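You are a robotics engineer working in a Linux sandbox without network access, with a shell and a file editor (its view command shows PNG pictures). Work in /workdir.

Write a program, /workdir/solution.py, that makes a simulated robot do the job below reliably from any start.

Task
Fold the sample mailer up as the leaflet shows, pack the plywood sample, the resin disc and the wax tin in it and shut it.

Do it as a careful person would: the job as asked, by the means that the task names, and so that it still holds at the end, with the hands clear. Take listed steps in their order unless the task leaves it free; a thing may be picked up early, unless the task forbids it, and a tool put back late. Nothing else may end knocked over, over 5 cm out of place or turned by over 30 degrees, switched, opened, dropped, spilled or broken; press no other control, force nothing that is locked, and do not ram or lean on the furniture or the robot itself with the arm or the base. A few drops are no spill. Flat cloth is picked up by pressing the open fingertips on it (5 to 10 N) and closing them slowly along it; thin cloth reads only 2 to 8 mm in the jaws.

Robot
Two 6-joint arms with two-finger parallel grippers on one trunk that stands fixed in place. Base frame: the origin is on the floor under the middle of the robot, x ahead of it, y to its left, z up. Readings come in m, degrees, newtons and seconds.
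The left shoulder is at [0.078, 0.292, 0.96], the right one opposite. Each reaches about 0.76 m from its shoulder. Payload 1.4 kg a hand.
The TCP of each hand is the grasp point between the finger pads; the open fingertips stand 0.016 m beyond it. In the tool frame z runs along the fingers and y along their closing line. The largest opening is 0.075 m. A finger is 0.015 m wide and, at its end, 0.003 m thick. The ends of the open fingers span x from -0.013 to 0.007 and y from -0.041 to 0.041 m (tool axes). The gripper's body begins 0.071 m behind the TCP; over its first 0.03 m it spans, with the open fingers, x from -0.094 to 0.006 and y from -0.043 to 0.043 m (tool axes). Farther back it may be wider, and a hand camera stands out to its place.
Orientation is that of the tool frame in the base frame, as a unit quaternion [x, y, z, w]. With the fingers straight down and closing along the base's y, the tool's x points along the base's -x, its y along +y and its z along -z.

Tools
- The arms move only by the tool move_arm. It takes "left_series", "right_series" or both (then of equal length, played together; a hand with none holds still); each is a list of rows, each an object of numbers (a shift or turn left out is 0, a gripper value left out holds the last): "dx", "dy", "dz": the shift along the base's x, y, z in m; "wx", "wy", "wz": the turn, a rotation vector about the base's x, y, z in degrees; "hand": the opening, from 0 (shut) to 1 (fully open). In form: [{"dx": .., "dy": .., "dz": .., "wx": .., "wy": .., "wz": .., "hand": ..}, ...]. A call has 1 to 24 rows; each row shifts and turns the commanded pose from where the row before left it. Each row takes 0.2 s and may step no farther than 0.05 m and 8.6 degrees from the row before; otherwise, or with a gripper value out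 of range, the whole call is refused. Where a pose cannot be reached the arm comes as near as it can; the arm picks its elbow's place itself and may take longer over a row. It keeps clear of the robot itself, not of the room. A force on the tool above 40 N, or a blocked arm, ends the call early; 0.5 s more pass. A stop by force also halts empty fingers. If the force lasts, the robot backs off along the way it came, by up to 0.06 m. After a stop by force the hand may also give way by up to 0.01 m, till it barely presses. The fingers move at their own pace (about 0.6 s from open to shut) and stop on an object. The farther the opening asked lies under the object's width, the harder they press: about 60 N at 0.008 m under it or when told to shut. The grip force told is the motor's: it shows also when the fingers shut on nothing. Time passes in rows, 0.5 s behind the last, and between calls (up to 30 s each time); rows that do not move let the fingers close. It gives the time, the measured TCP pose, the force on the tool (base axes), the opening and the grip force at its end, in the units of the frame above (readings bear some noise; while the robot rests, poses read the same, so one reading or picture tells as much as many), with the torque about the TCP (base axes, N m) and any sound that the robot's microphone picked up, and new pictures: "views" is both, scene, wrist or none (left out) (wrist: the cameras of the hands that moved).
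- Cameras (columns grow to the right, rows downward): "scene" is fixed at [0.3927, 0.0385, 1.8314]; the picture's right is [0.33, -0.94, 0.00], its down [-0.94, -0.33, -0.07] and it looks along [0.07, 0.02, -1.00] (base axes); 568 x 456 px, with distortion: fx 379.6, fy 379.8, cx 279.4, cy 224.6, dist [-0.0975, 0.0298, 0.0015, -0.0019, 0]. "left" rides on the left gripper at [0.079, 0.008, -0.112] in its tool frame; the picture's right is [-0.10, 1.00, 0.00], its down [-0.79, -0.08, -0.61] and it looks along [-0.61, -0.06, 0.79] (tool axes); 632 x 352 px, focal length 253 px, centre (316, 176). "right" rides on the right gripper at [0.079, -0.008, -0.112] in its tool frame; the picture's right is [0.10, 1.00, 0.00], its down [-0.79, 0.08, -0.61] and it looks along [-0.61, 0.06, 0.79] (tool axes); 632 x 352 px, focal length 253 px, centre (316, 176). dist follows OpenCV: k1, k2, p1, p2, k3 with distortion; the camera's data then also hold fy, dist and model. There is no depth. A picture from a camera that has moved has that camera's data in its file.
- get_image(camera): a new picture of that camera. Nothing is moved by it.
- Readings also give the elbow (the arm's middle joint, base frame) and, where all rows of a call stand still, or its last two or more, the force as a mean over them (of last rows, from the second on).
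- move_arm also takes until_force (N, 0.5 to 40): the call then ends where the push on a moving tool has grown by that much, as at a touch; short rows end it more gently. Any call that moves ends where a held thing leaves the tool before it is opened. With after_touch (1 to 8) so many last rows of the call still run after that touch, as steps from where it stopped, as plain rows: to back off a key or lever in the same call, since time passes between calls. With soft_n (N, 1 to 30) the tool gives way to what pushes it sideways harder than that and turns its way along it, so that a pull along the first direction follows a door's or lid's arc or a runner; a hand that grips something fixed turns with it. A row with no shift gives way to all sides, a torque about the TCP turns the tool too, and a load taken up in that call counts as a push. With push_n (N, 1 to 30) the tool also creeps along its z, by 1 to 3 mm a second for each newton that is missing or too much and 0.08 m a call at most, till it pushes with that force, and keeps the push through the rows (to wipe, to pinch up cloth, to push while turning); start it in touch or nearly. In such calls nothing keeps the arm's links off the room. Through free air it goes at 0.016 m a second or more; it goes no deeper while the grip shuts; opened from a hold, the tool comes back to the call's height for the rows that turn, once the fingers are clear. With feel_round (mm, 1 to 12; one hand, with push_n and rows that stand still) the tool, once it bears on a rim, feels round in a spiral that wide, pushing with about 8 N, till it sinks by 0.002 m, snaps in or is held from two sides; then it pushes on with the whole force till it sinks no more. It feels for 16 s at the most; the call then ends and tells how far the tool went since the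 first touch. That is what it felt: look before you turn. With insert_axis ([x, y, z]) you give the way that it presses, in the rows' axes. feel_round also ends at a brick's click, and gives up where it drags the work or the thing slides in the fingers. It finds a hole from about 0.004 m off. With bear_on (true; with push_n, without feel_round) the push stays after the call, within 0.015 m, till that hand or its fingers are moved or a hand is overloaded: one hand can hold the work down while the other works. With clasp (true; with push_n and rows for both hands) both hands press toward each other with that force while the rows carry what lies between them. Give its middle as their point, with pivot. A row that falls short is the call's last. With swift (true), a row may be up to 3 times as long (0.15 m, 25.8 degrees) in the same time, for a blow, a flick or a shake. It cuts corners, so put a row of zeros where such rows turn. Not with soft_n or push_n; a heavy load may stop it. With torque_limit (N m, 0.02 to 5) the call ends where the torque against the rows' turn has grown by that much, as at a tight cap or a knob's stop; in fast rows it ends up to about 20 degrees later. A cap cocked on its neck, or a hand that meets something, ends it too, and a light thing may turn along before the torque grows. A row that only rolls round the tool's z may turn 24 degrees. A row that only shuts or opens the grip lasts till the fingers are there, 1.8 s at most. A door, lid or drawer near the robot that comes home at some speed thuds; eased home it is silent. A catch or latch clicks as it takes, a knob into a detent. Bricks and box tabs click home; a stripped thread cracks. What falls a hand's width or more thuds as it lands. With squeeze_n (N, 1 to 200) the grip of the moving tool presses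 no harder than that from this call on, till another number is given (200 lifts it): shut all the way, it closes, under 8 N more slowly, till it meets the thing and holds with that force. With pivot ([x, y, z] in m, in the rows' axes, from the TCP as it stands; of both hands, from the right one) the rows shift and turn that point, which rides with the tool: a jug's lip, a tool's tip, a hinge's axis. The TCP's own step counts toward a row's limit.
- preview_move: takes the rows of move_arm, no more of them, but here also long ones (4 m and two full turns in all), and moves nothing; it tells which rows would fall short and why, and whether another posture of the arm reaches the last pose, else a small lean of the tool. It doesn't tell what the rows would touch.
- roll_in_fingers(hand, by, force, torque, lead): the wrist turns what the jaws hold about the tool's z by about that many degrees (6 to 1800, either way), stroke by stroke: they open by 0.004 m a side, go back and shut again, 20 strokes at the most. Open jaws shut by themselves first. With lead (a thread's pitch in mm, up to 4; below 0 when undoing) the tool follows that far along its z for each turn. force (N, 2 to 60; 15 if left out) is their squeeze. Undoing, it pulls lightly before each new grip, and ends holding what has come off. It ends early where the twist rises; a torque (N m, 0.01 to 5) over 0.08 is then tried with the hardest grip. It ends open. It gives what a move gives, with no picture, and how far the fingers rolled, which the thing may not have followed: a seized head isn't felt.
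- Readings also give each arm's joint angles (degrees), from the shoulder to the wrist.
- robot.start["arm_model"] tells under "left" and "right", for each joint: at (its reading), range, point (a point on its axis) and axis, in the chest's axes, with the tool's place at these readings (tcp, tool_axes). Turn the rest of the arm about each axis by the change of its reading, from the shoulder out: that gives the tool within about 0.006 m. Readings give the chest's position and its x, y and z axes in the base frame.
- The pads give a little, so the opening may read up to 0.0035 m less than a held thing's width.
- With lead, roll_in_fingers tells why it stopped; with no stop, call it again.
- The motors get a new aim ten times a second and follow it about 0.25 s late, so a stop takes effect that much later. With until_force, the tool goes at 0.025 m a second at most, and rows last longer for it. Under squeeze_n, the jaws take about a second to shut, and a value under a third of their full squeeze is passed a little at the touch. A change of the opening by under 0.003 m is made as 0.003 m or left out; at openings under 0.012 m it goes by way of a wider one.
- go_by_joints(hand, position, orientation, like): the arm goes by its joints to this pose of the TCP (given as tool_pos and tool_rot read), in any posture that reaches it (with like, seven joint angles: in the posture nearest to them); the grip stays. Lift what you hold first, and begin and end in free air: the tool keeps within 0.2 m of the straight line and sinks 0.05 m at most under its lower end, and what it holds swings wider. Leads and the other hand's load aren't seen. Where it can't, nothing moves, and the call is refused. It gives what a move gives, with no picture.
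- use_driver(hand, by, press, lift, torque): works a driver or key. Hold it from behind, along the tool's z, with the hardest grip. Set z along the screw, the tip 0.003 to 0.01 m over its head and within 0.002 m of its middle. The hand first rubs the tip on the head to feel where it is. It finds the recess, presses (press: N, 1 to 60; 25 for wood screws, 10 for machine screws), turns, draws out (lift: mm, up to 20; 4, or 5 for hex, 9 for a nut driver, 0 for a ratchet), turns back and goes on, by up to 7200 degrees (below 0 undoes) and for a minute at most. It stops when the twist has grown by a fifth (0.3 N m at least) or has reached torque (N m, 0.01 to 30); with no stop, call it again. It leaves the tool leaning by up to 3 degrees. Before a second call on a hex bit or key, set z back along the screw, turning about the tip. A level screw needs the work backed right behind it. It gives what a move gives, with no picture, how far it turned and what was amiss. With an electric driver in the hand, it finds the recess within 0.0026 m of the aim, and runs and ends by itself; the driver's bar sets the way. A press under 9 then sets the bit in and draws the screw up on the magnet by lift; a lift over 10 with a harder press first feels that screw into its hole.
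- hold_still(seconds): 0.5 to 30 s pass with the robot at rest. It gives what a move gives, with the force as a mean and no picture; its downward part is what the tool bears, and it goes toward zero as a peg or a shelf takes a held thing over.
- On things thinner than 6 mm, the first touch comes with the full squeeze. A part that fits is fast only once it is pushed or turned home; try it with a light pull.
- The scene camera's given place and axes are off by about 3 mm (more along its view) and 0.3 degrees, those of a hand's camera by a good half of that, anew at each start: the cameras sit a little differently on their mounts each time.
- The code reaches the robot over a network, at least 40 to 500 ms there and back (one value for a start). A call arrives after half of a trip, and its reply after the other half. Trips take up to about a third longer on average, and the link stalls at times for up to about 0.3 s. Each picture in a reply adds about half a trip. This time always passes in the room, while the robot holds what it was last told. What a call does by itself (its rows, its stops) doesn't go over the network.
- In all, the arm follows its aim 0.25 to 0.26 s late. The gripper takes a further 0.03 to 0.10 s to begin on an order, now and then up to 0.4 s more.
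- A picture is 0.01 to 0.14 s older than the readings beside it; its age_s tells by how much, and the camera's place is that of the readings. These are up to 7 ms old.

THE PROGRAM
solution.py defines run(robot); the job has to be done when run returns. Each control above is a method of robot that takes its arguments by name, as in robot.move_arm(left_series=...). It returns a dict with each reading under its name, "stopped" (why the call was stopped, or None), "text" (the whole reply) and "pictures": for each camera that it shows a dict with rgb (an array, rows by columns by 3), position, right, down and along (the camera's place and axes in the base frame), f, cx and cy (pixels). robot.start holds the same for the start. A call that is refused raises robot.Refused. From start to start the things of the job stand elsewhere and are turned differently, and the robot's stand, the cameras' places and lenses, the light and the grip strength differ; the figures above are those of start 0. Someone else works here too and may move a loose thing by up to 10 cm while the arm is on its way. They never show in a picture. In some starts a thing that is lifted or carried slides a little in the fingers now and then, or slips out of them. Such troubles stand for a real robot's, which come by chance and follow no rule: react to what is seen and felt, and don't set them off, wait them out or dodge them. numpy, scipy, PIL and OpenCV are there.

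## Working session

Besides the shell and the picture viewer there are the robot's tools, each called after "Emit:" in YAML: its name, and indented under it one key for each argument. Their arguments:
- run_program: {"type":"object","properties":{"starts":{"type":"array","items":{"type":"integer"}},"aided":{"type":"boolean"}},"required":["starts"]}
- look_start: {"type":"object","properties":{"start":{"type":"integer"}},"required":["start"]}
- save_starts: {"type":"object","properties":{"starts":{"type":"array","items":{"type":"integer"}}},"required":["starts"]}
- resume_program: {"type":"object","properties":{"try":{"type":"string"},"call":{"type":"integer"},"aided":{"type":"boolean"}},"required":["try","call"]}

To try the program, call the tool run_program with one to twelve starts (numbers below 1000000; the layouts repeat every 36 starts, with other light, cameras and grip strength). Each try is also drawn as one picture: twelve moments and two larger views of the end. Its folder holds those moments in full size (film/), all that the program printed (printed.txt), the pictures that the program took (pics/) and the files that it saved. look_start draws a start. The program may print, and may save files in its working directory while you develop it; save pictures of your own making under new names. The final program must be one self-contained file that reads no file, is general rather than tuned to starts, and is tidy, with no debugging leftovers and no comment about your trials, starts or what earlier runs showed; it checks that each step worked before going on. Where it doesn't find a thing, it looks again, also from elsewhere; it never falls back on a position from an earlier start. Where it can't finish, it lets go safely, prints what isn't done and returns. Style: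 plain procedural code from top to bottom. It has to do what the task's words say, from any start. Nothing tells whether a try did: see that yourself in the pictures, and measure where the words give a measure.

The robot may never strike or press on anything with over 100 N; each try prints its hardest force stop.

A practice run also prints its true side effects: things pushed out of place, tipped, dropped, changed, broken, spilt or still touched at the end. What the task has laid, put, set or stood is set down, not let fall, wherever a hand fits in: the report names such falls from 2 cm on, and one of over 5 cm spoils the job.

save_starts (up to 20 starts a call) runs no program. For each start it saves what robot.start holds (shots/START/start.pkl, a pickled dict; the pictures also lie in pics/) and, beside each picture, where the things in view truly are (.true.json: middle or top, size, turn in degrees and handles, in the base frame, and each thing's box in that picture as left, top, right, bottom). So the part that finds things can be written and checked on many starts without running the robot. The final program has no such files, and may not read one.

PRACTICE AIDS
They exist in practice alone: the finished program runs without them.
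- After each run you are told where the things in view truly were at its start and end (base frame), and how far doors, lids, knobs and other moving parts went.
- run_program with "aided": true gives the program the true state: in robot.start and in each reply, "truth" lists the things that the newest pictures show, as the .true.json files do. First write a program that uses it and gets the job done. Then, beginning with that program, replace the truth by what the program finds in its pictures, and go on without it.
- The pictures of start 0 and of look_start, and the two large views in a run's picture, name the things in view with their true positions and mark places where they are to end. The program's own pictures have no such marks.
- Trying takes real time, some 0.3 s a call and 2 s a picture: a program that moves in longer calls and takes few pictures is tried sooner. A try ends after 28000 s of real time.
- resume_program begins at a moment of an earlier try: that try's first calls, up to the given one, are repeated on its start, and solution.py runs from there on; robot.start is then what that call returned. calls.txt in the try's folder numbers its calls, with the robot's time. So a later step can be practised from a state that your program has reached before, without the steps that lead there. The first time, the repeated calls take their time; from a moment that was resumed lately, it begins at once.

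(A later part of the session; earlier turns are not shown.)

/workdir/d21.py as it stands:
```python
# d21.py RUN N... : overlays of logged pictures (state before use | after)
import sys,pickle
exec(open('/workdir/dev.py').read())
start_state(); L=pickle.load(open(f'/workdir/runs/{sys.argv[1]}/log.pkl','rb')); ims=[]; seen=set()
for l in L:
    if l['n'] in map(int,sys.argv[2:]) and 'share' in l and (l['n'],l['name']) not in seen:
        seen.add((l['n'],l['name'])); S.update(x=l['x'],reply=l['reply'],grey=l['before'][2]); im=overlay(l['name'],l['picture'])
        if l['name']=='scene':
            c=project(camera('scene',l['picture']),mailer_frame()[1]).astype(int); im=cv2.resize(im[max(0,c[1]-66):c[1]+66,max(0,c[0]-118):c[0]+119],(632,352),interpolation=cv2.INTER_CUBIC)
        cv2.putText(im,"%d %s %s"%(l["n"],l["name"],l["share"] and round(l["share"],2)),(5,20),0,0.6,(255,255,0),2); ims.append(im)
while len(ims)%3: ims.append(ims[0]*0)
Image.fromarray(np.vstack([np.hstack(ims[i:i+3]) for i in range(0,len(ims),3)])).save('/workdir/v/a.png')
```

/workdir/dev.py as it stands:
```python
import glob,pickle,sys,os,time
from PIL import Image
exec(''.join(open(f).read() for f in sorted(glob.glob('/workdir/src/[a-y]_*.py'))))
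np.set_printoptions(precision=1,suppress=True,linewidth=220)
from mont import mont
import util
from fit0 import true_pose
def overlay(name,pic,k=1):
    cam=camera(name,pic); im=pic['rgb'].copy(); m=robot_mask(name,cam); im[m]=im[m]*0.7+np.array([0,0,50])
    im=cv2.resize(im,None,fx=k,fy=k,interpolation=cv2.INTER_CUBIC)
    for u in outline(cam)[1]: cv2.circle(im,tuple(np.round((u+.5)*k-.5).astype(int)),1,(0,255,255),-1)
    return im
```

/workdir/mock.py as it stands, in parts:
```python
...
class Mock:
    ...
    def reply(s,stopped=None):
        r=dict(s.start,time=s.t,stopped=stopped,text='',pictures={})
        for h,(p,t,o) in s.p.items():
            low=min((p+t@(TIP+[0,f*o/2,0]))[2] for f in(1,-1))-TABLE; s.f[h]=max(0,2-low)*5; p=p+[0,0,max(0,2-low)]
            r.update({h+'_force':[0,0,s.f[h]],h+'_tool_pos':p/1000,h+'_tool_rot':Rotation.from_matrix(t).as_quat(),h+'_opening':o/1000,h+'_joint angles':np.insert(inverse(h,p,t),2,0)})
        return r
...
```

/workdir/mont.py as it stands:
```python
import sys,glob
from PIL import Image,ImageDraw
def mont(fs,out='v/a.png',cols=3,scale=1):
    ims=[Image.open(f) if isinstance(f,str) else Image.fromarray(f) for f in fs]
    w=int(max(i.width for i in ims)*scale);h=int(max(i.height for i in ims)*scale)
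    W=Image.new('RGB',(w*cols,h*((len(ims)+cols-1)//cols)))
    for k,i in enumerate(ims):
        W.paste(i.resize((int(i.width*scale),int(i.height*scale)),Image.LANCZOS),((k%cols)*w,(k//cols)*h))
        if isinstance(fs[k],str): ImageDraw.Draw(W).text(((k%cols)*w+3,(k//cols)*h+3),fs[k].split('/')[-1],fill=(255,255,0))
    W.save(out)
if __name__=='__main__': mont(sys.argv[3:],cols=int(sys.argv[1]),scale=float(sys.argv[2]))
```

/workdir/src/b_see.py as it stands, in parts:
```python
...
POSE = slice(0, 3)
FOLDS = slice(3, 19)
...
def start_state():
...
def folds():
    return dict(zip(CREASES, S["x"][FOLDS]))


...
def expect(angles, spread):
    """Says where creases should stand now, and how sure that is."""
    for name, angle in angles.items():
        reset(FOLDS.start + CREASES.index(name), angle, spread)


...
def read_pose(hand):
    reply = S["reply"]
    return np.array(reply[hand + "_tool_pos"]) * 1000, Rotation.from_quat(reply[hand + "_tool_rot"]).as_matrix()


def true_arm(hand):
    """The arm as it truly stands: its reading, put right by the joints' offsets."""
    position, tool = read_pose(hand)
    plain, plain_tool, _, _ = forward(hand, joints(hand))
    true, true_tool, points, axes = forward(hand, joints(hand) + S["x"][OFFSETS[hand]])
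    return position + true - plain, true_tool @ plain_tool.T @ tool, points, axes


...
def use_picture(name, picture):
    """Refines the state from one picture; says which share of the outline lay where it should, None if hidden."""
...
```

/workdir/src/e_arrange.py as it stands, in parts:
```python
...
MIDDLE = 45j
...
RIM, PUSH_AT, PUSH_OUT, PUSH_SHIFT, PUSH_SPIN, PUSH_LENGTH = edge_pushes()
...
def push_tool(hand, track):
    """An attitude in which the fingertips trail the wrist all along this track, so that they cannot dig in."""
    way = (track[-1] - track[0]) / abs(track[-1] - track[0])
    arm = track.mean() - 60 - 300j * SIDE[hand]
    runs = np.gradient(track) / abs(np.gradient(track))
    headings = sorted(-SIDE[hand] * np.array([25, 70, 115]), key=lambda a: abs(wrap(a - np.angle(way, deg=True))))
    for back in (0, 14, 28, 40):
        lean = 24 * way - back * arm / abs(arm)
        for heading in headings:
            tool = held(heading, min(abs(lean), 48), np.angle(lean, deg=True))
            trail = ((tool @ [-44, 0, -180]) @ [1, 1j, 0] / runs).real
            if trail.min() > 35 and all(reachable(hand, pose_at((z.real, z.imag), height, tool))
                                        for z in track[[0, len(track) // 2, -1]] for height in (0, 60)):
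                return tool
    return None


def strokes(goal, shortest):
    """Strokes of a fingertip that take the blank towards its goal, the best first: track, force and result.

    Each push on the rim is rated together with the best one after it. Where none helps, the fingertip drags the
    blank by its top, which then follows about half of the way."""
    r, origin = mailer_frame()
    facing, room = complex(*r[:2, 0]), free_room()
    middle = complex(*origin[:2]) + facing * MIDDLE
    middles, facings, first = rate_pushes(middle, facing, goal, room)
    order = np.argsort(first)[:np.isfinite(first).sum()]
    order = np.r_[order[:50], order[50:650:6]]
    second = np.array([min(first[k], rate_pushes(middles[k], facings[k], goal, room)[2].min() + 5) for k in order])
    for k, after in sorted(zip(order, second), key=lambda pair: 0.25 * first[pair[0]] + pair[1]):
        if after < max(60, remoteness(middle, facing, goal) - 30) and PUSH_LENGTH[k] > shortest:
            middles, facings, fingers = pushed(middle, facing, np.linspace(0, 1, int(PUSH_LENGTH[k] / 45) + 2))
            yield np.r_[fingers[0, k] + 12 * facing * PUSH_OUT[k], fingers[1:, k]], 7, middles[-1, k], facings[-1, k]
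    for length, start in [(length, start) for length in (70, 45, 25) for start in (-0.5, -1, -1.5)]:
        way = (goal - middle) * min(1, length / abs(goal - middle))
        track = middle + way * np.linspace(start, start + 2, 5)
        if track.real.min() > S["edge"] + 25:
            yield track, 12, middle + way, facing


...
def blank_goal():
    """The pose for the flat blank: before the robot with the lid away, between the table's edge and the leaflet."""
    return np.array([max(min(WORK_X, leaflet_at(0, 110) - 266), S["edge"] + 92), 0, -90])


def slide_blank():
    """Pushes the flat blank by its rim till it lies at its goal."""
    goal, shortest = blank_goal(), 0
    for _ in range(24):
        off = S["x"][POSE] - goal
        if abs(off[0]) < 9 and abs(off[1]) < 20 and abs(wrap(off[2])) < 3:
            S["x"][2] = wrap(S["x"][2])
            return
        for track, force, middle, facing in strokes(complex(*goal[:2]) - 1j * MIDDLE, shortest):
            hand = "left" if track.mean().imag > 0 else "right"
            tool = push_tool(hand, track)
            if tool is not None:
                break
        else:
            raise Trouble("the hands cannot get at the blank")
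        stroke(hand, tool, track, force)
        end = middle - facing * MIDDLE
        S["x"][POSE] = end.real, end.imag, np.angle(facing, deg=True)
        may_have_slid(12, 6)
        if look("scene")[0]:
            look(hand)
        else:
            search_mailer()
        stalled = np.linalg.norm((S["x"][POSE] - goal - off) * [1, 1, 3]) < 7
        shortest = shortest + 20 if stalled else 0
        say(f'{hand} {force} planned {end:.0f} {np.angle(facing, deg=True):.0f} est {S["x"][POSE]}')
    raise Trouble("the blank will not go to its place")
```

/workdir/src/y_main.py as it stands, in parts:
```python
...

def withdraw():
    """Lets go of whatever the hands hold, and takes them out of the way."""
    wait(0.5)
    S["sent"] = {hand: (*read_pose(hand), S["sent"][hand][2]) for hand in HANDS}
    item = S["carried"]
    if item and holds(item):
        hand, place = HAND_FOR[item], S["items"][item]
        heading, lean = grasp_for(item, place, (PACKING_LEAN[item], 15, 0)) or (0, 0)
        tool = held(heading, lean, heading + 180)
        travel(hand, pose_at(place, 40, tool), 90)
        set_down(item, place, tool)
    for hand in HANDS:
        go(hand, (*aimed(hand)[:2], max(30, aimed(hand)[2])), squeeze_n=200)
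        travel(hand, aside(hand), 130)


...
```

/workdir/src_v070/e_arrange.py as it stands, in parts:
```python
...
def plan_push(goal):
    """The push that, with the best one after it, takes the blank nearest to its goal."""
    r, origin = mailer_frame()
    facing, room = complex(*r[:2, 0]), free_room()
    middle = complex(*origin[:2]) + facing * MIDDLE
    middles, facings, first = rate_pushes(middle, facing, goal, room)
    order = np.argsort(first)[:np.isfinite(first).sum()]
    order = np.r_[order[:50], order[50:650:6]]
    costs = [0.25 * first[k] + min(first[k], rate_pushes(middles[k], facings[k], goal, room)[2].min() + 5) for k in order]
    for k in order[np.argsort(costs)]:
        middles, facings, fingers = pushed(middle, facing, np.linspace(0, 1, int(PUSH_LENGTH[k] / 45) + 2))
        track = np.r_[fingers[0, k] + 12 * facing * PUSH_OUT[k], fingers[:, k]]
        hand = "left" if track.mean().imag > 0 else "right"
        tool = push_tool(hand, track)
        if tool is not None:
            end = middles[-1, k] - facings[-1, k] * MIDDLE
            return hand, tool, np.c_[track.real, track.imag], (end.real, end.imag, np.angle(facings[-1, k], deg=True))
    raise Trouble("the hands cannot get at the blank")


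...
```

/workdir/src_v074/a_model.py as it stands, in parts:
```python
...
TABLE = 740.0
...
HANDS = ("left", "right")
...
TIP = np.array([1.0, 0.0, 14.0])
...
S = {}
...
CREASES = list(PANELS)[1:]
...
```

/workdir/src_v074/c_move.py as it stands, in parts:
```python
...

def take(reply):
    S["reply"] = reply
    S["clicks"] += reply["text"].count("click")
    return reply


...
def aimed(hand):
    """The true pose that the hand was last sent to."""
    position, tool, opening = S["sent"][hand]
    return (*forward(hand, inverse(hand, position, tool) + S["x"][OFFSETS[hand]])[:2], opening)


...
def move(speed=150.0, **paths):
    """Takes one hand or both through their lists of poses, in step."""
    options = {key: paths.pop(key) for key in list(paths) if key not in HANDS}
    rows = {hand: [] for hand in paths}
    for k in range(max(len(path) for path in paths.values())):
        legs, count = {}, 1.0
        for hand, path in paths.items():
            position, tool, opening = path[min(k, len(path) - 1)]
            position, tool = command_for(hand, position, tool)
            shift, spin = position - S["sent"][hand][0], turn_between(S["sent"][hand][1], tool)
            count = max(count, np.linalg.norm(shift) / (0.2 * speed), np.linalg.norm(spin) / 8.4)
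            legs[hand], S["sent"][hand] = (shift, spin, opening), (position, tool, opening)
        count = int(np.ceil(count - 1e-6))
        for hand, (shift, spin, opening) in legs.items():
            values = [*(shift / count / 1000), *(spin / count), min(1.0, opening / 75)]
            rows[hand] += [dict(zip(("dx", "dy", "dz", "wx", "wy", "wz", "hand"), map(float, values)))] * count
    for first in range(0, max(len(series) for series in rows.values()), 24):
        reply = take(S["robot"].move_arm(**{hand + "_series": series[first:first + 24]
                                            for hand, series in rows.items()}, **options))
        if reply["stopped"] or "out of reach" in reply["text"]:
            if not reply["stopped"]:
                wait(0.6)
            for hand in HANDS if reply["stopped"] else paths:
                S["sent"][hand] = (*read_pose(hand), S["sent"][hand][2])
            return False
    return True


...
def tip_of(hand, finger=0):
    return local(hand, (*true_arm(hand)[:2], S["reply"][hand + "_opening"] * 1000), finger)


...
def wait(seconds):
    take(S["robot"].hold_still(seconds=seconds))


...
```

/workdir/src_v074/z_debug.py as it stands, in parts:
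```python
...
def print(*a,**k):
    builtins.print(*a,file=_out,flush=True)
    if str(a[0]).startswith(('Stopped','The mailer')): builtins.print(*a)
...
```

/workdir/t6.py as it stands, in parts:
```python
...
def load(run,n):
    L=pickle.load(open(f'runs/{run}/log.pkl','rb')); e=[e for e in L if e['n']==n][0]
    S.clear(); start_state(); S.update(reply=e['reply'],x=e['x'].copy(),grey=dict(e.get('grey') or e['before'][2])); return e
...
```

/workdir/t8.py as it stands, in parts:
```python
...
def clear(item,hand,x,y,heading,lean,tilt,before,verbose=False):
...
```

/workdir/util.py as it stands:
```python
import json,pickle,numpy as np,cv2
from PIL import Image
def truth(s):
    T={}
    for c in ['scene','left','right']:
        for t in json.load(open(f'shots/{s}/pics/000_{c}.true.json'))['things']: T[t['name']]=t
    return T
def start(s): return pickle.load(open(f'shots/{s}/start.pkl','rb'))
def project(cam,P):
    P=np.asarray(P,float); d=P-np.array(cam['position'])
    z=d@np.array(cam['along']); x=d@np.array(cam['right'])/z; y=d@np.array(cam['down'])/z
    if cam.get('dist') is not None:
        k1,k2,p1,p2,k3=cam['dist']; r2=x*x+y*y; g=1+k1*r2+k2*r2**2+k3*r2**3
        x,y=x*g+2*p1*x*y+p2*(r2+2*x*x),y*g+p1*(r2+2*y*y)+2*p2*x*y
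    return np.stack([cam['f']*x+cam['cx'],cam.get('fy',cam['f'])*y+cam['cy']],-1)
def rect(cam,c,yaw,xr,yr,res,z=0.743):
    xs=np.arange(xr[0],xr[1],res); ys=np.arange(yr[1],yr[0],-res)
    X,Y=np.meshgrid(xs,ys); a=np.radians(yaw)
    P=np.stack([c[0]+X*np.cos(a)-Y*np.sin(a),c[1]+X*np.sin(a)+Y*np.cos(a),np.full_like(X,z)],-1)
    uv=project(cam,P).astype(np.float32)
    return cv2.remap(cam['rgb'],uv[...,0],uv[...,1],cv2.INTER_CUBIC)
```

```bash
cd /workdir && python3 - <<'E'
p='src/c_move.py'; s=open(p).read()
s=s.replace('''def take(reply):
    S["reply"] = reply
    S["clicks"] += reply["text"].count("click")
    return reply
''','''def aim_as_read(hands):
    """Notes that these hands' next rows count from where they now stand."""
    for hand in hands:
        S["sent"][hand] = (*read_pose(hand), S["sent"][hand][2])


def take(reply):
    S["reply"] = reply
    S["clicks"] += reply["text"].count("click")
    if reply["stopped"]:
        aim_as_read(HANDS)
    return reply
''')
s=s.replace('''        if reply["stopped"] or "out of reach" in reply["text"]:
            if not reply["stopped"]:
                wait(0.6)
            for hand in HANDS if reply["stopped"] else paths:
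                S["sent"][hand] = (*read_pose(hand), S["sent"][hand][2])
            return False
''','''        if reply["stopped"]:
            return False
        if "out of reach" in reply["text"]:
            wait(0.6)
            aim_as_read(paths)
            return False
''')
open(p,'w').write(s)
p='src/y_main.py'; s=open(p).read()
print(s[s.index('def withdraw'):][:300])
E
python3 - <<'E'
import pickle,glob,collections
for d in sorted(glob.glob('/workdir/runs/081_*'))+['/workdir/runs/072_start47','/workdir/runs/072_start57','/workdir/runs/073_start125']:
    L=[l.split() for l in open(d+'/debug.txt') if l.startswith('   pic') or '== stage' in l]
    print(d[14:],' '.join('|' if l[0]=='==' else f'{l[1]}{l[2][0]}{l[3].replace("None","-")}' for l in L if not(l[-1]=='None' and l[2]=='scene')),'scene hidden',sum(l[-1]=='None' and l[2]=='scene' for l in L))
M=pickle.load(open('/workdir/runs/081_start2013/moves.pkl','rb'))
for n,sent,r,x in M:
    if n in (150,171): print(n,r['stopped'])
E
```

```text
def withdraw():
    """Lets go of whatever the hands hold, and takes them out of the way."""
    wait(0.5)
    S["sent"] = {hand: (*read_pose(hand), S["sent"][hand][2]) for hand in HANDS}
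    item = S["carried"]
    if item and holds(item):
        hand, place = HAND_FOR[item], S["items"][item]
    
081_start1010 | 10r- 135s0.0 136r0.58 138r0.58 150s0.0 151r0.58 153r0.59 163s0.0 164r0.55 166r0.54 176s0.0 177r0.61 188s0.0 189r0.57 191r0.57 201s0.0 211s0.0 223s0.0 235s0.0 | | | | | | | | scene hidden 0
081_start2000 | | | | | | | | | scene hidden 40
081_start2001 | | | | | | | | | scene hidden 54
081_start2013 | | | 234r0.61 265l0.63 265r0.51 267r0.58 269r0.56 302l0.63 302r0.52 304r0.6 306r0.59 335l0.64 335r0.54 337r0.57 339r0.58 368l0.64 368r0.51 370r0.58 372r0.58 scene hidden 0
081_start2069 | 7r- 161r0.67 | | | | | | | | scene hidden 0
081_start2096 | 10r- 13r- | | | | | | | | scene hidden 0
072_start47 | | | | | | | | | scene hidden 0
072_start57 | 88s0.0 143r0.66 | | 258r0.7 | | | | | | scene hidden 0
073_start125 | 171s0.0 | | | | | | | | scene hidden 0
150 stopped (right hand): the force on the tool passed its limit at 40 N (the readings are from after the stop); the commanded pose is now the measured one
171 stopped in row 3 (left hand): the force on the tool passed its limit at 40 N (the readings are from after the stop); the commanded pose is now the measured one
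```

```bash
cd /workdir && sed -n '1,/== stage 1/p' runs/081_start1010/debug.txt | cut -c1-190 | grep -v "see \|lifted\|parked" ; python3 d21.py 081_start1010 135 136 138 150 201
```

```text
    == stage 0
   pic 10 right None
    edge 258.0
#28 20s/37 surveyed  M[434.  43. 741.] 145 t0
   est  [434.   44.8 144.9] 
   true ply [ 482. -216.  749.] y74 t0 res [ 543. -298.  748.] y-58 t0 wax [396. 320. 749.] y-111 t0 | est res [ 542. -297.    0.] wax [402. 327.   0.] ply [ 480. -216.   77.]
#88 91s/137 left 7 planned 356-25j 178 est [364.2 -34.  171.9]  M[365. -35. 742.] 171 t0
#101 106s/160 right 7 planned 359+65j -159 est [ 356.5   64.3 -167.1] RO=-0.4 M[359.  62. 742.] -168 t0
#113 121s/182 left 7 planned 398-70j -143 est [ 401.6  -74.7 -146.5]  M[405. -75. 742.] -147 t0
#125 135s/201 left 7 planned 347-48j -111 est [ 340.1  -50.9 -113.1]  M[341. -50. 742.] -113 t0
   pic 135 scene 0.0
    sought [ 340.2  -50.  -112.9] [106.9] near [ 379.4    4.2 -101.9] [0.]
   pic 136 right 0.58
   pic 138 right 0.58
#138 148s/218 right 7 planned 379+4j -102 est [ 338.6  -49.9 -112.8]  M[341. -50. 742.] -113 t0
   pic 150 scene 0.0
    sought [ 339.4  -50.1 -112.8] [107.6] near [ 377.7    5.4 -101.6] [0.]
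   pic 151 right 0.58
   pic 153 right 0.59
#153 160s/235 right 7 planned 378+5j -102 est [ 338.4  -50.6 -112.8]  M[341. -50. 742.] -113 t0
   pic 163 scene 0.0
    sought [ 339.1  -50.4 -112.8] [109.] near [ 377.5    4.7 -101.6] [0.]
   pic 164 right 0.55
   pic 166 right 0.54
#166 171s/248 right 7 planned 377+5j -102 est [ 338.2  -50.7 -112.8]  M[341. -50. 742.] -113 t0
   pic 176 scene 0.0
    sought [ 338.8  -50.7 -112.8] [108.8] near [ 377.3    4.5 -101.6] [0.]
   pic 177 right 0.61
#177 182s/260 right 7 planned 377+5j -102 est [ 338.5  -50.4 -112.8]  M[341. -50. 742.] -113 t0
   pic 188 scene 0.0
    sought [ 338.8  -50.7 -112.8] [108.4] near [ 377.5    4.8 -101.6] [0.]
   pic 189 right 0.57
   pic 191 right 0.57
#191 194s/275 right 7 planned 378+5j -102 est [ 338.4  -51.1 -112.8]  M[341. -50. 742.] -113 t0
   pic 201 scene 0.0
    sought [ 338.8  -50.9 -112.8] [107.7] near [389.   26.3 -97.5] [0.]
#202 206s/288 right 7 planned 389+26j -98 est [ 338.8  -50.9 -112.8]  M[341. -50. 742.] -113 t0
   pic 211 scene 0.0
    sought [ 338.7  -51.  -112.8] [106.5] near [389.4  26.4 -97.5] [0.]
#212 216s/300 right 7 planned 389+26j -98 est [ 338.6  -51.1 -112.8]  M[341. -50. 742.] -113 t0
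   pic 223 scene 0.0
    sought [ 350.3  -41.4 -106.5] [107.5] near [401.8  55.9 -92.2] [0.]
#224 228s/315 right 7 planned 402+56j -92 est [ 350.7  -41.5 -106.6]  M[353. -40. 742.] -107 t0
   pic 235 scene 0.0
    sought [ 359.7  -20.2 -104.3] [116.] near [392.7  40.9 -91.3] [0.]
#236 241s/330 right 7 planned 393+41j -91 est [ 359.3  -20.  -104.5]  M[362. -19. 742.] -105 t0
#245 250s/340 right 7 planned 379+14j -103 est [ 374.6   15.1 -103.6]  M[378.  15. 742.] -104 t0
#256 261s/352 right 7 planned 397+3j -91 est [399.8  10.9 -91.7]  M[404.  10. 742.] -92 t0
#256 261s/352 placed  M[404.  10. 742.] -92 t0
   est  [399.8  10.9 -91.7] 
   true ply [ 382. -412.  749.] y90 t0 res [ 507. -414.  748.] y-72 t0 wax [330. 410. 749.] y-94 t0 | est res [ 510. -410.   90.] wax [330. 410.  90.] ply [ 380. -410.   90.]
   checkpoint 256
    == stage 1
```

View /workdir/v/a.png

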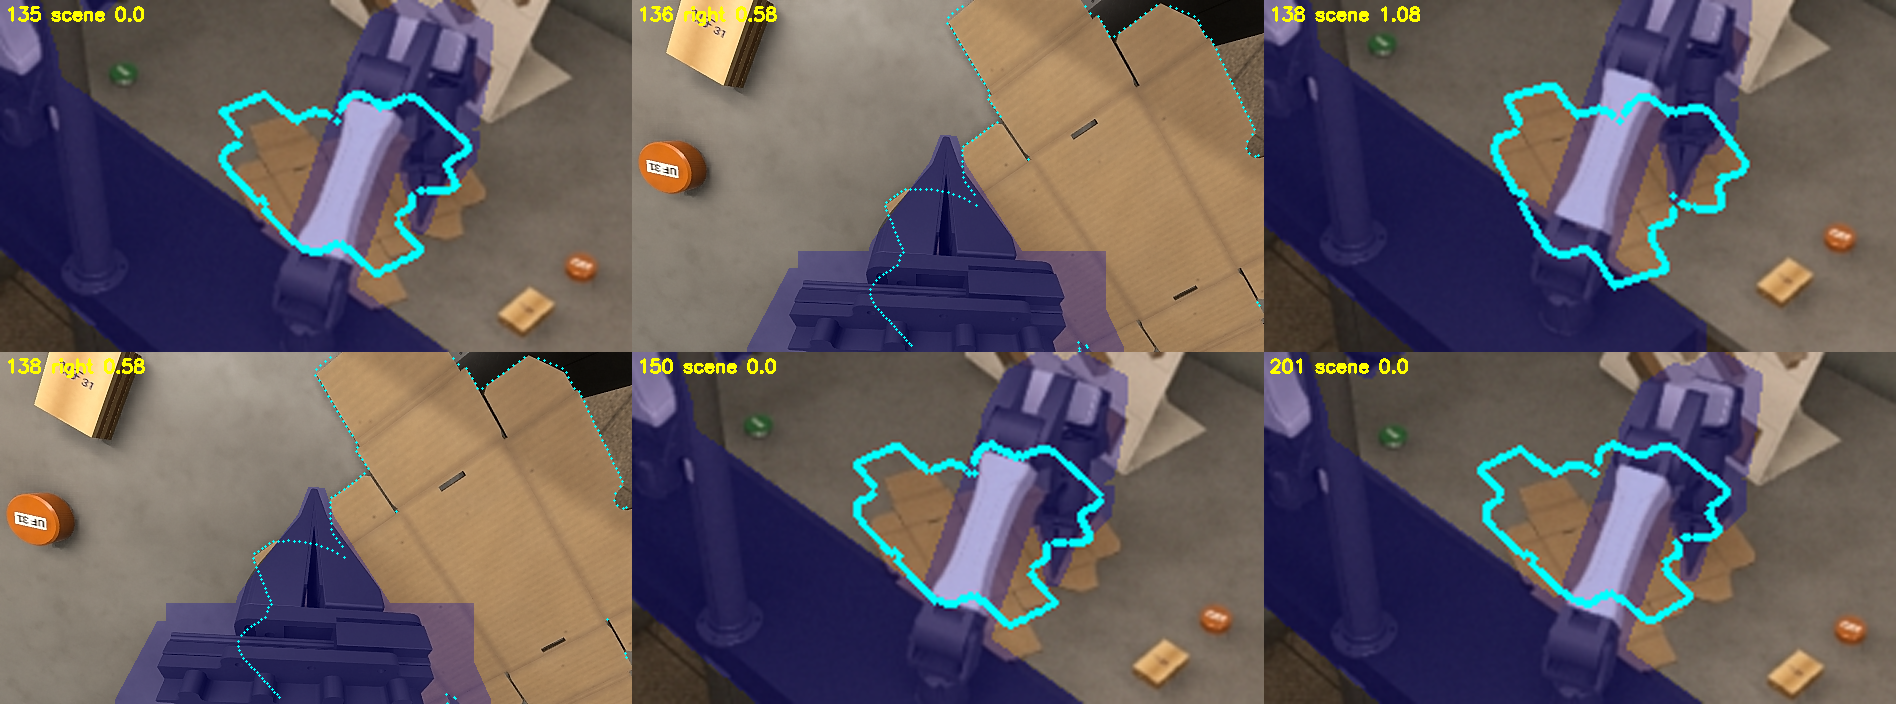

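```bash
cd /workdir && cat > d29.py <<'E'
# d29.py RUN HAND A B [x y yaw] : fingertip in the base frame and in the blank's frame
import sys,pickle
exec(open('/workdir/dev.py').read())
run,hand,a,b=sys.argv[1],sys.argv[2],int(sys.argv[3]),int(sys.argv[4])
start_state()
for n,sent,r,x in pickle.load(open(f'/workdir/runs/{run}/moves.pkl','rb')):
    if a<=n<=b:
        S.update(x=x.copy(),reply=r,sent=sent)
        if sys.argv[5:]: S['x'][POSE]=list(map(float,sys.argv[5:8]))
        p,t,_,_=true_arm(hand); A=aimed(hand)
        print(n,p+t@TIP-[0,0,TABLE],'aim',A[0]+A[1]@TIP-[0,0,TABLE],'local',tip_of(hand),'z',t[:,2]*100,'x',t[:,0]*100,'F',np.array(r[hand+'_force']),[t[:100] for t in r['text'].split('\n') if t and not t.startswith(('left','right','time','chest','stops so'))])
E
python3 d29.py 081_start1010 right 126 134 339 -50 -113; python3 d29.py 081_start1010 right 213 234 339 -50 -113; python3 d29.py 081_start1010 right 237 244 359 -20 -104.5
```

```text
126 [ 301.8 -390.6  198.7] aim [ 299.7 -390.2  199.9] local [328.   98.9 198.7] z [ 14.6  -0.3 -98.9] x [-26.  -96.5  -3.5] F [ 0.6  0.6 -1.1] []
127 [ 277.7 -277.8    7.9] aim [ 276.3 -279.1    7. ] local [233.6  32.6   7.9] z [-33.3 -22.4 -91.6] x [-83.6 -38.   39.7] F [ 1.6  0.9 -0.5] []
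128 [ 277.  -277.9    4.9] aim [ 276.3 -279.1    4.5] local [234.   32.    4.9] z [-33.5 -22.2 -91.6] x [-83.5 -38.   39.8] F [-0.2 -0.1  0.6] []
129 [ 276.8 -278.3    3. ] aim [ 276.3 -279.1    2.4] local [234.5  32.    3. ] z [-33.7 -22.5 -91.4] x [-83.5 -37.8  40.1] F [-1.5  0.   3.4] []
130 [ 276.7 -278.5    3. ] aim [ 276.3 -279.1    1.2] local [234.7  31.9   3. ] z [-33.7 -22.5 -91.4] x [-83.5 -37.8  40. ] F [4.5 2.4 5.3] []
131 [ 310.8 -253.5    3.1] aim [ 309.6 -254.     1.2] local [198.4  53.5   3.1] z [-33.5 -23.  -91.4] x [-83.3 -38.   40.2] F [-2.9 -1.4  2.2] []
132 [ 335.  -239.3    3.1] aim [ 336.1 -238.4   -0. ] local [175.8  70.3   3.1] z [-34.7 -23.4 -90.8] x [-83.1 -37.3  41.3] F [-4.6 -1.7  2.6] []
133 [ 363.4 -219.8    3.1] aim [ 364.2 -219.8   -1.1] local [146.7  88.8   3.1] z [-34.5 -23.3 -90.9] x [-83.2 -37.3  41.2] F [-5.4 -2.6  1.9] []
134 [ 364.4 -220.    64. ] aim [ 363.5 -219.8   63.1] local [146.5  89.7  64. ] z [-34.1 -23.2 -91.1] x [-83.3 -37.3  40.8] F [ 1.1 -1.  -2.5] []
213 [ 275.6 -278.8    8.8] aim [ 275.8 -279.6    7. ] local [235.4  31.1   8.8] z [ -9.6 -18.8 -97.8] x [-89.9 -40.4  16.6] F [-1.2  0.1  1.7] []
214 [ 275.5 -279.5    6.7] aim [ 275.8 -279.6    5.2] local [236.1  31.3   6.7] z [ -9.6 -18.8 -97.8] x [-89.9 -40.4  16.6] F [0.3 1.2 1. ] []
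215 [ 275.1 -279.7    4.8] aim [ 275.8 -279.6    3.2] local [236.4  31.    4.8] z [ -9.6 -18.8 -97.7] x [-89.9 -40.4  16.6] F [-1.8 -0.6 -0.6] []
216 [ 275.1 -279.3    2.3] aim [ 275.8 -279.6    0.7] local [236.   30.8   2.3] z [ -9.6 -18.8 -97.8] x [-89.9 -40.4  16.6] F [-0.5  0.5  0.8] []
217 [ 274.9 -280.1    1.8] aim [ 275.8 -279.6   -1.4] local [236.9  30.9   1.8] z [ -9.6 -18.8 -97.7] x [-89.9 -40.4  16.6] F [0.  0.7 5.9] []
218 [ 317.4 -250.9    2. ] aim [ 319.6 -248.4   -1.4] local [193.4  58.6   2. ] z [-10.3 -19.6 -97.5] x [-89.6 -40.7  17.7] F [-2.8 -1.5  1.9] []
219 [ 351.9 -227.7    1.8] aim [ 358.4 -222.8   -2.6] local [158.6  81.3   1.8] z [-12.2 -20.4 -97.1] x [-89.3 -40.4  19.7] F [-4.6 -2.7  2.4] []
220 [ 391.3 -199.     1.9] aim [ 396.8 -193.8   -3.8] local [116.7 106.4   1.9] z [-11.7 -20.5 -97.2] x [-89.3 -40.6  19.3] F [-6.3 -3.1  1.8] []
221 [ 419.9 -172.2    1.8] aim [ 429.  -163.3   -5.1] local [ 80.9 122.2   1.8] z [-12.7 -21.3 -96.9] x [-89.1 -40.4  20.6] F [-5.1 -4.3  4.8] []
222 [ 418.1 -174.8   61.7] aim [ 419.9 -172.2   61.8] local [ 83.9 121.5  61.7] z [-12.7 -21.7 -96.8] x [-89.3 -40.   20.7] F [-4.6 -1.   0. ] []
225 [ 313.7 -277.4    8.4] aim [ 313.  -275.5    7. ] local [219.2  65.6   8.4] z [-30.5 -27.  -91.3] x [ 43.6 -89.2  11.8] F [-2.4 -0.4  2.2] []
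226 [ 313.4 -277.     7.9] aim [ 313.1 -275.5    5.4] local [218.9  65.2   7.9] z [-30.5 -27.  -91.3] x [ 43.7 -89.2  11.8] F [-0.2  0.2  1.5] []
227 [ 313.5 -276.7    5.7] aim [ 313.1 -275.5    3.6] local [218.6  65.1   5.7] z [-30.6 -26.9 -91.3] x [ 43.7 -89.2  11.6] F [-2.  -1.9  1.4] []
228 [ 314.1 -276.8    3.8] aim [ 313.1 -275.5    1.7] local [218.5  65.7   3.8] z [-30.5 -27.  -91.3] x [ 43.7 -89.2  11.8] F [0.3 0.2 1.8] []
229 [ 314.  -277.     2.1] aim [ 313.1 -275.5   -0. ] local [218.7  65.7   2.1] z [-30.5 -27.  -91.3] x [ 43.7 -89.2  11.8] F [-3.2 -0.1  2. ] []
230 [ 313.6 -276.5    1.9] aim [ 313.1 -275.5   -1.7] local [218.4  65.1   1.9] z [-30.5 -27.1 -91.3] x [ 43.9 -89.1  11.8] F [-0.6 -0.1  5.8] []
231 [ 351.5 -242.3    2. ] aim [ 352.8 -240.    -1.7] local [172.1  86.7   2. ] z [-30.4 -27.5 -91.2] x [ 44.2 -88.9  12. ] F [-2.7 -2.5  2.9] []
232 [ 381.8 -215.9    1.9] aim [ 387.9 -211.    -2.7] local [136.  104.2   1.9] z [-31.9 -28.3 -90.5] x [ 43.9 -89.   12.3] F [-5.  -3.   3.5] []
233 [ 417.6 -183.3    2.1] aim [ 423.3 -178.6   -3.6] local [ 92.  124.5   2.1] z [-32.3 -28.4 -90.3] x [ 43.8 -89.   12.4] F [-6.4 -3.5  2.2] []
234 [ 418.9 -183.5   61.3] aim [ 417.6 -183.3   62.2] local [ 91.7 125.8  61.3] z [-31.9 -28.3 -90.4] x [ 44.  -88.9  12.3] F [ 3.   1.5 -1.7] []
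237 [ 297.1 -246.3    6.1] aim [ 298.3 -247.     7. ] local [234.6  -3.3   6.1] z [-22.9 -33.4 -91.4] x [-29.6 -87.1  39.3] F [-0.6 -0.1  1.9] []
238 [ 296.8 -246.3    5.7] aim [ 298.3 -247.     5.3] local [234.7  -3.6   5.7] z [-22.8 -33.6 -91.4] x [-29.5 -87.   39.4] F [-0.5 -1.4  0.6] []
239 [ 297.  -246.9    3.8] aim [ 298.3 -247.     3.2] local [235.2  -3.2   3.8] z [-22.9 -33.6 -91.4] x [-29.8 -87.   39.4] F [-2.6  0.4  3.9] []
240 [ 296.9 -246.8    3.9] aim [ 298.3 -247.     2.1] local [235.1  -3.3   3.9] z [-23.1 -33.5 -91.3] x [-29.7 -87.   39.4] F [-1.6 -0.6  3.2] []
241 [ 296.9 -247.     3.6] aim [ 298.3 -247.     0.9] local [235.4  -3.3   3.6] z [-23.4 -33.8 -91.2] x [-29.5 -86.9  39.8] F [-2.   1.8  6.3] []
242 [ 325.4 -205.6    4.8] aim [ 328.4 -203.2    0.9] local [188.1  14.    4.8] z [-23.6 -35.  -90.7] x [-28.9 -86.6  40.9] F [-2.9 -2.2  3.5] []
243 [ 324.7 -205.6   64.8] aim [ 325.4 -205.6   64.8] local [188.2  13.3  64.8] z [-23.2 -34.9 -90.8] x [-28.9 -86.7  40.7] F [ 0.4 -0.2 -1.9] []
```

```bash
cd /workdir && python3 - <<'E'
p='src/e_arrange.py'; s=open(p).read()
s=s.replace('''    runs = np.gradient(track) / abs(np.gradient(track))
''','''    runs = np.diff(track[1:]) / abs(np.diff(track[1:]))
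''')
s=s.replace('''def strokes(goal, shortest):
    """Strokes of a fingertip that take the blank towards its goal, the best first: track, force and result.

    Each push on the rim is rated together with the best one after it. Where none helps, the fingertip drags the
    blank by its top, which then follows about half of the way."""''','''def strokes(goal, stalls):
    """Strokes of a fingertip that take the blank towards its goal, the best first: track, force and result.

    Each push on the rim is rated together with the best one after it; places where a push has just stalled are
    shunned. Where none helps, the fingertip drags the blank by its top, which then follows about half of the way."""''')
s=s.replace('''    order = np.argsort(first)[:np.isfinite(first).sum()]
''','''    first[(abs(middle + facing * PUSH_AT - np.array(stalls)[:, None]) < 22).any(0)] = np.inf
    order = np.argsort(first)[:np.isfinite(first).sum()]
''')
s=s.replace("and PUSH_LENGTH[k] > shortest:","and PUSH_LENGTH[k] > min(20 * len(stalls), 40):")
s=s.replace("fingers[0, k] + 12 * facing * PUSH_OUT[k], fingers[1:, k]]","fingers[0, k] + 12 * facing * PUSH_OUT[k], fingers[:, k]]")
s=s.replace("goal, shortest = blank_goal(), 0","goal, stalls = blank_goal(), []")
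s=s.replace("- 1j * MIDDLE, shortest):","- 1j * MIDDLE, stalls):")
s=s.replace("        shortest = shortest + 20 if stalled else 0\n","        stalls = [*stalls, track[1]] if stalled else []\n")
open(p,'w').write(s)
p='src/y_main.py'; s=open(p).read()
s=s.replace('''    wait(0.5)
    S["sent"] = {hand: (*read_pose(hand), S["sent"][hand][2]) for hand in HANDS}
    item = S["carried"]''','''    wait(0.5)
    item = S["carried"]''')
open(p,'w').write(s)
E
cat > t25.py <<'E'
exec(open('dev.py').read())
def note(*a): print('  ',*a)
L=pickle.load(open('runs/081_start2013/log.pkl','rb'))
for n in (230,265):
    es=[e for e in L if e['n']==n and 'share' in e]
    for e in es: print(n,e['name'],e['before'][0][3].round(1),np.sqrt(e['before'][1][3,3]).round(1),'->',e['x'][3].round(1),round(e['share'],2))
    for mode in ('plain','ears','reverse','both'):
        S.clear(); start_state(); S.update(x=es[0]['before'][0].copy(),cov=es[0]['before'][1].copy(),grey=es[0]['before'][2],sighted={'left','right','scene'},reply=es[0]['reply'])
        if n==265: expect({'front':73},6)
        if mode in('ears','both'): expect({h+' front ear':-1 for h in HANDS},3)
        out=[]
        for e in es[:3][::-1 if mode in('reverse','both') else 1]:
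            sh=use_picture(e['name'],e['picture']); out.append(f"{e['name']} {sh:.2f} {folds()['front']:.1f}~{np.sqrt(S['cov'][3,3]):.1f} ears {folds()['left front ear']:.0f} {folds()['right front ear']:.0f}")
        print('  ',mode,' | '.join(out))
E
python3 t25.py; cat t18.py | head -40
```

```text
230 scene 81.0 4.0 -> 73.7 0.99
230 left 73.7 1.5 -> 74.2 0.86
   plain scene 0.99 73.7~1.5 ears 0 -0 | left 0.86 74.2~1.1 ears 0 -0
   ears scene 0.99 73.7~1.5 ears -0 -1 | left 0.86 74.4~1.2 ears -1 -0
   reverse left 0.97 84.0~0.6 ears 0 -0 | scene 0.99 84.1~0.6 ears 0 -0
   both left 0.97 84.2~0.6 ears -3 -2 | scene 0.99 84.3~0.6 ears -3 -2
265 scene 73.0 0.6 -> 72.8 1.01
265 left 72.8 0.6 -> 73.8 0.63
265 right 73.8 0.5 -> 73.8 0.51
   plain scene 1.01 71.2~1.4 ears 0 -0 | left 0.68 77.2~0.6 ears 0 -0 | right 0.52 77.5~0.6 ears 0 -0
   ears scene 1.00 71.6~1.3 ears -1 -2 | left 0.67 77.3~0.6 ears -1 -5 | right 0.52 77.9~0.6 ears -1 -5
   reverse right 0.78 85.4~0.7 ears 0 -0 | left 0.73 85.1~0.5 ears 0 -0 | scene 0.99 85.1~0.5 ears 0 -0
   both right 0.88 85.6~0.6 ears -3 -7 | left 0.87 85.3~0.4 ears -6 -7 | scene 1.01 85.3~0.4 ears -6 -7
import sys,pickle
exec(open('/workdir/dev.py').read())
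start_state()
M={m[0]:m for m in pickle.load(open('/workdir/runs/073_start125/moves.pkl','rb'))}
class R:
    def move_arm(s,**k):
        for r in k['right_series']:
            s.p=s.p+np.array([r['dx'],r['dy'],r['dz']])*1000; s.t=turn(np.array([r['wx'],r['wy'],r['wz']]))@s.t
            q=inverse('right',s.p,s.t); s.m.append(round(float(min((q-RANGE[:,0]).min(),(RANGE[:,1]-q).min())),1)); s.z.append(round((s.p+s.t@TIP)[2]-TABLE))
        return dict(S['reply'],stopped=None,text='')
for a,b in ((86,89),(105,108),(123,126)):
    S.update(x=M[b][3],sent=M[b][1],reply=M[a][2],clicks=0); goal=aimed('right'); S['sent']=dict(M[a][1])
    r=R(); r.p,r.t,_=S['sent']['right']; r.m=[]; r.z=[]; S['robot']=r
    travel('right',goal,60); print(r.m,r.z)
```

```bash
cd /workdir && cat > t26.py <<'E'
# replays logged multi-picture looks with variants of the fit, against the logged truth
exec(open('dev.py').read())
import re,warnings; warnings.simplefilter('ignore')
def note(*a): pass
def abbr(n): return ''.join(w[0] for w in n.split()).upper() if ' ' in n else n
AB={abbr(k):i for i,k in enumerate(CREASES)}
src=open('src/b_see.py').read()
base_outline=outline
def fine_outline(cam):
    if cam['dist'] is None and cam['f'][0]<270: return base_outline(cam)
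    big=dict(cam,f=cam['f']*3,centre=cam['centre']*3+1,shape=(cam['shape'][0]*3,cam['shape'][1]*3))
    p,px,nr,seen=base_outline(big); return p,(px-1)/3,nr,seen
rows=[]
for d in sorted(sum([glob.glob(f'runs/{p}*') for p in sys.argv[2:]],[])):
    L=pickle.load(open(d+'/log.pkl','rb')); lines=open(d+'/debug.txt').read().split('\n')
    if lines[0]=='BLIND': continue
    for a,b in zip(lines,lines[1:]):
        m=re.match(r'#(\d+) \S+ (check \S+( ear| wing| front ear| back ear)?|side|locked|shut|above flap)',a)
        if not m or not b.startswith('   est'): continue
        n=int(m.group(1)); es=[e for e in L if e['n']==n and 'share' in e]
        if not es or len({e['name'] for e in es})<len(es): continue
        T={AB[k]:float(v) for k,v in re.findall(r'(\w+)=(-?[\d.]+)',a) if k in AB}
        sd=np.sqrt(np.diag(es[0]['before'][1]))[FOLDS]; idx=[i for i in T if sd[i]>2.5]
        res={}
        for mode in ('plain','fine','wrist','finewrist'):
            outline=fine_outline if 'fine' in mode else base_outline
            S.clear(); start_state(); S.update(x=es[0]['before'][0].copy(),cov=es[0]['before'][1].copy(),grey=es[0]['before'][2],sighted={'left','right','scene'},reply=es[0]['reply'])
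            order=sorted(es,key=lambda e:e['name']=='scene') if 'wrist' in mode else es
            sh=[use_picture(e['name'],e['picture']) for e in order]
            res[mode]=([s for s in sh if s is not None],{CREASES[i]:S['x'][3+i]-T[i] for i in idx})
        rows.append((d[5:],n,m.group(2),res))
    pickle.dump(rows,open(sys.argv[1],'wb'))
E
(timeout 550 python3 t26.py /tmp/r1.pkl 081 072_start4 072_start5 & timeout 550 python3 t26.py /tmp/r2.pkl 073; wait); cat > t27.py <<'E'
import pickle,numpy as np,collections
rows=pickle.load(open('/tmp/r1.pkl','rb'))+pickle.load(open('/tmp/r2.pkl','rb')); print(len(rows),len({r[0] for r in rows}))
for r in rows:
    for k,(a,b) in {'best':('plain','wrist'),'finebest':('fine','finewrist')}.items():
        r[3][k]=r[3][b] if sum(np.minimum(r[3][b][0],1))>sum(np.minimum(r[3][a][0],1))+0.05 else r[3][a]
modes=list(rows[0][3]); print(modes)
E=collections.defaultdict(lambda:collections.defaultdict(list))
for d,n,tag,res in rows:
    for m,(sh,err) in res.items():
        for c,e in err.items(): E[tag.split()[0]+':'+c.replace('left ','').replace('right ','')][m].append(abs(e))
        E['minshare'][m].append(100-100*min(sh+[1]))
for k in sorted(E): print(f'{k:18s} n={len(E[k]["plain"]):3d}',' | '.join(f'{np.mean(E[k][m]):4.1f} {np.percentile(E[k][m],95):4.1f} {max(E[k][m]):4.0f}' for m in modes))
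E
python3 t27.py
```

```text
506 23
['plain', 'fine', 'wrist', 'finewrist', 'best', 'finebest']
above:flap         n=  1  5.1  5.1    5 |  4.6  4.6    5 |  3.8  3.8    4 |  3.9  3.9    4 |  3.8  3.8    4 |  3.9  3.9    4
above:wing         n= 25  1.0  2.5    4 |  1.0  2.4    4 |  1.0  2.6    4 |  1.0  2.4    4 |  1.0  2.5    4 |  1.0  2.4    4
check:back         n=126  1.1  2.3    3 |  1.0  2.2    3 |  1.1  2.3    3 |  1.1  2.2    3 |  1.1  2.3    3 |  1.0  2.2    3
check:back ear     n= 84  4.2  8.4   10 |  4.2  8.4   10 |  4.2  8.3   10 |  4.2  8.3   10 |  4.2  8.4   10 |  4.2  8.4   10
check:flap         n= 21  0.3  0.9    1 |  0.3  0.9    1 |  0.3  1.0    1 |  0.3  1.0    1 |  0.3  0.9    1 |  0.3  0.9    1
check:front        n=133  3.1 11.7   13 |  2.5 10.6   13 |  2.4 10.5   13 |  2.3 10.5   13 |  2.9 11.7   13 |  2.3 10.5   13
check:front ear    n= 85  2.5  5.2    6 |  2.4  4.5    6 |  2.4  4.5    8 |  2.4  4.5    8 |  2.5  5.2    6 |  2.4  4.5    6
check:lid          n= 80  1.5  4.0    5 |  1.5  3.8    5 |  1.6  4.1    5 |  1.6  4.1    5 |  1.5  4.0    5 |  1.5  3.8    5
check:wing         n=143  1.1  2.3   13 |  0.9  2.0   13 |  1.2  2.2   13 |  1.0  2.0   13 |  1.1  2.3   13 |  1.0  2.0   13
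locked:front ear   n= 21  2.5  5.5    6 |  2.5  5.5    6 |  2.5  5.5    6 |  2.5  5.5    6 |  2.4  5.5    6 |  2.5  5.5    6
locked:lid         n=  1  1.3  1.3    1 |  1.3  1.3    1 |  1.4  1.4    1 |  1.4  1.4    1 |  1.3  1.3    1 |  1.3  1.3    1
locked:wing        n= 82  1.0  2.2    2 |  1.0  2.2    3 |  1.1  2.2    3 |  1.1  2.2    3 |  1.0  2.2    2 |  1.0  2.2    3
minshare           n=506  9.7 23.0  100 |  9.8 22.8  100 |  9.2 22.2  100 |  9.2 22.0  100 |  9.1 22.0  100 |  9.1 21.9  100
shut:flap          n= 20  1.3  4.5    7 |  0.2  0.8    1 |  1.1  3.4    4 |  0.5  1.2    2 |  1.3  4.5    7 |  0.2  0.8    1
shut:lid           n= 20  4.5  5.6    6 |  3.7  5.7    6 |  4.4  5.6    6 |  4.3  5.7    6 |  4.5  5.6    6 |  3.7  5.7    6
shut:wing          n= 14  1.0  1.9    2 |  1.1  2.0    2 |  1.0  1.9    2 |  1.0  1.9    2 |  1.0  1.9    2 |  1.1  2.0    2
side:back          n= 21  0.9  2.1    2 |  0.7  1.6    2 |  0.9  2.1    2 |  0.7  1.6    2 |  0.9  2.1    2 |  0.7  1.6    2
side:front         n= 33  5.4 12.2   13 |  5.0 12.2   13 |  5.4 12.2   13 |  5.0 12.2   13 |  5.4 12.2   13 |  5.0 12.2   13
side:front ear     n=145  2.3  5.6    7 |  2.3  5.5    7 |  2.3  5.6    7 |  2.3  5.5    7 |  2.3  5.6    7 |  2.3  5.5    7
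side:inner         n=105  5.3  9.8   11 |  5.3  9.9   11 |  5.3  9.8   11 |  5.3  9.9   11 |  5.3  9.8   11 |  5.3  9.9   11
side:lid           n= 21  1.3  3.0    4 |  1.0  2.4    3 |  1.3  3.0    4 |  1.0  2.4    3 |  1.3  3.0    4 |  1.0  2.4    3
side:outer         n= 22  0.8  1.4    2 |  0.8  1.4    2 |  0.8  1.4    2 |  0.8  1.4    2 |  0.8  1.4    2 |  0.8  1.4    2
side:top           n= 97  4.6  8.5   10 |  4.6  8.5    9 |  4.6  8.5   10 |  4.6  8.5    9 |  4.6  8.5   10 |  4.6  8.5    9
```

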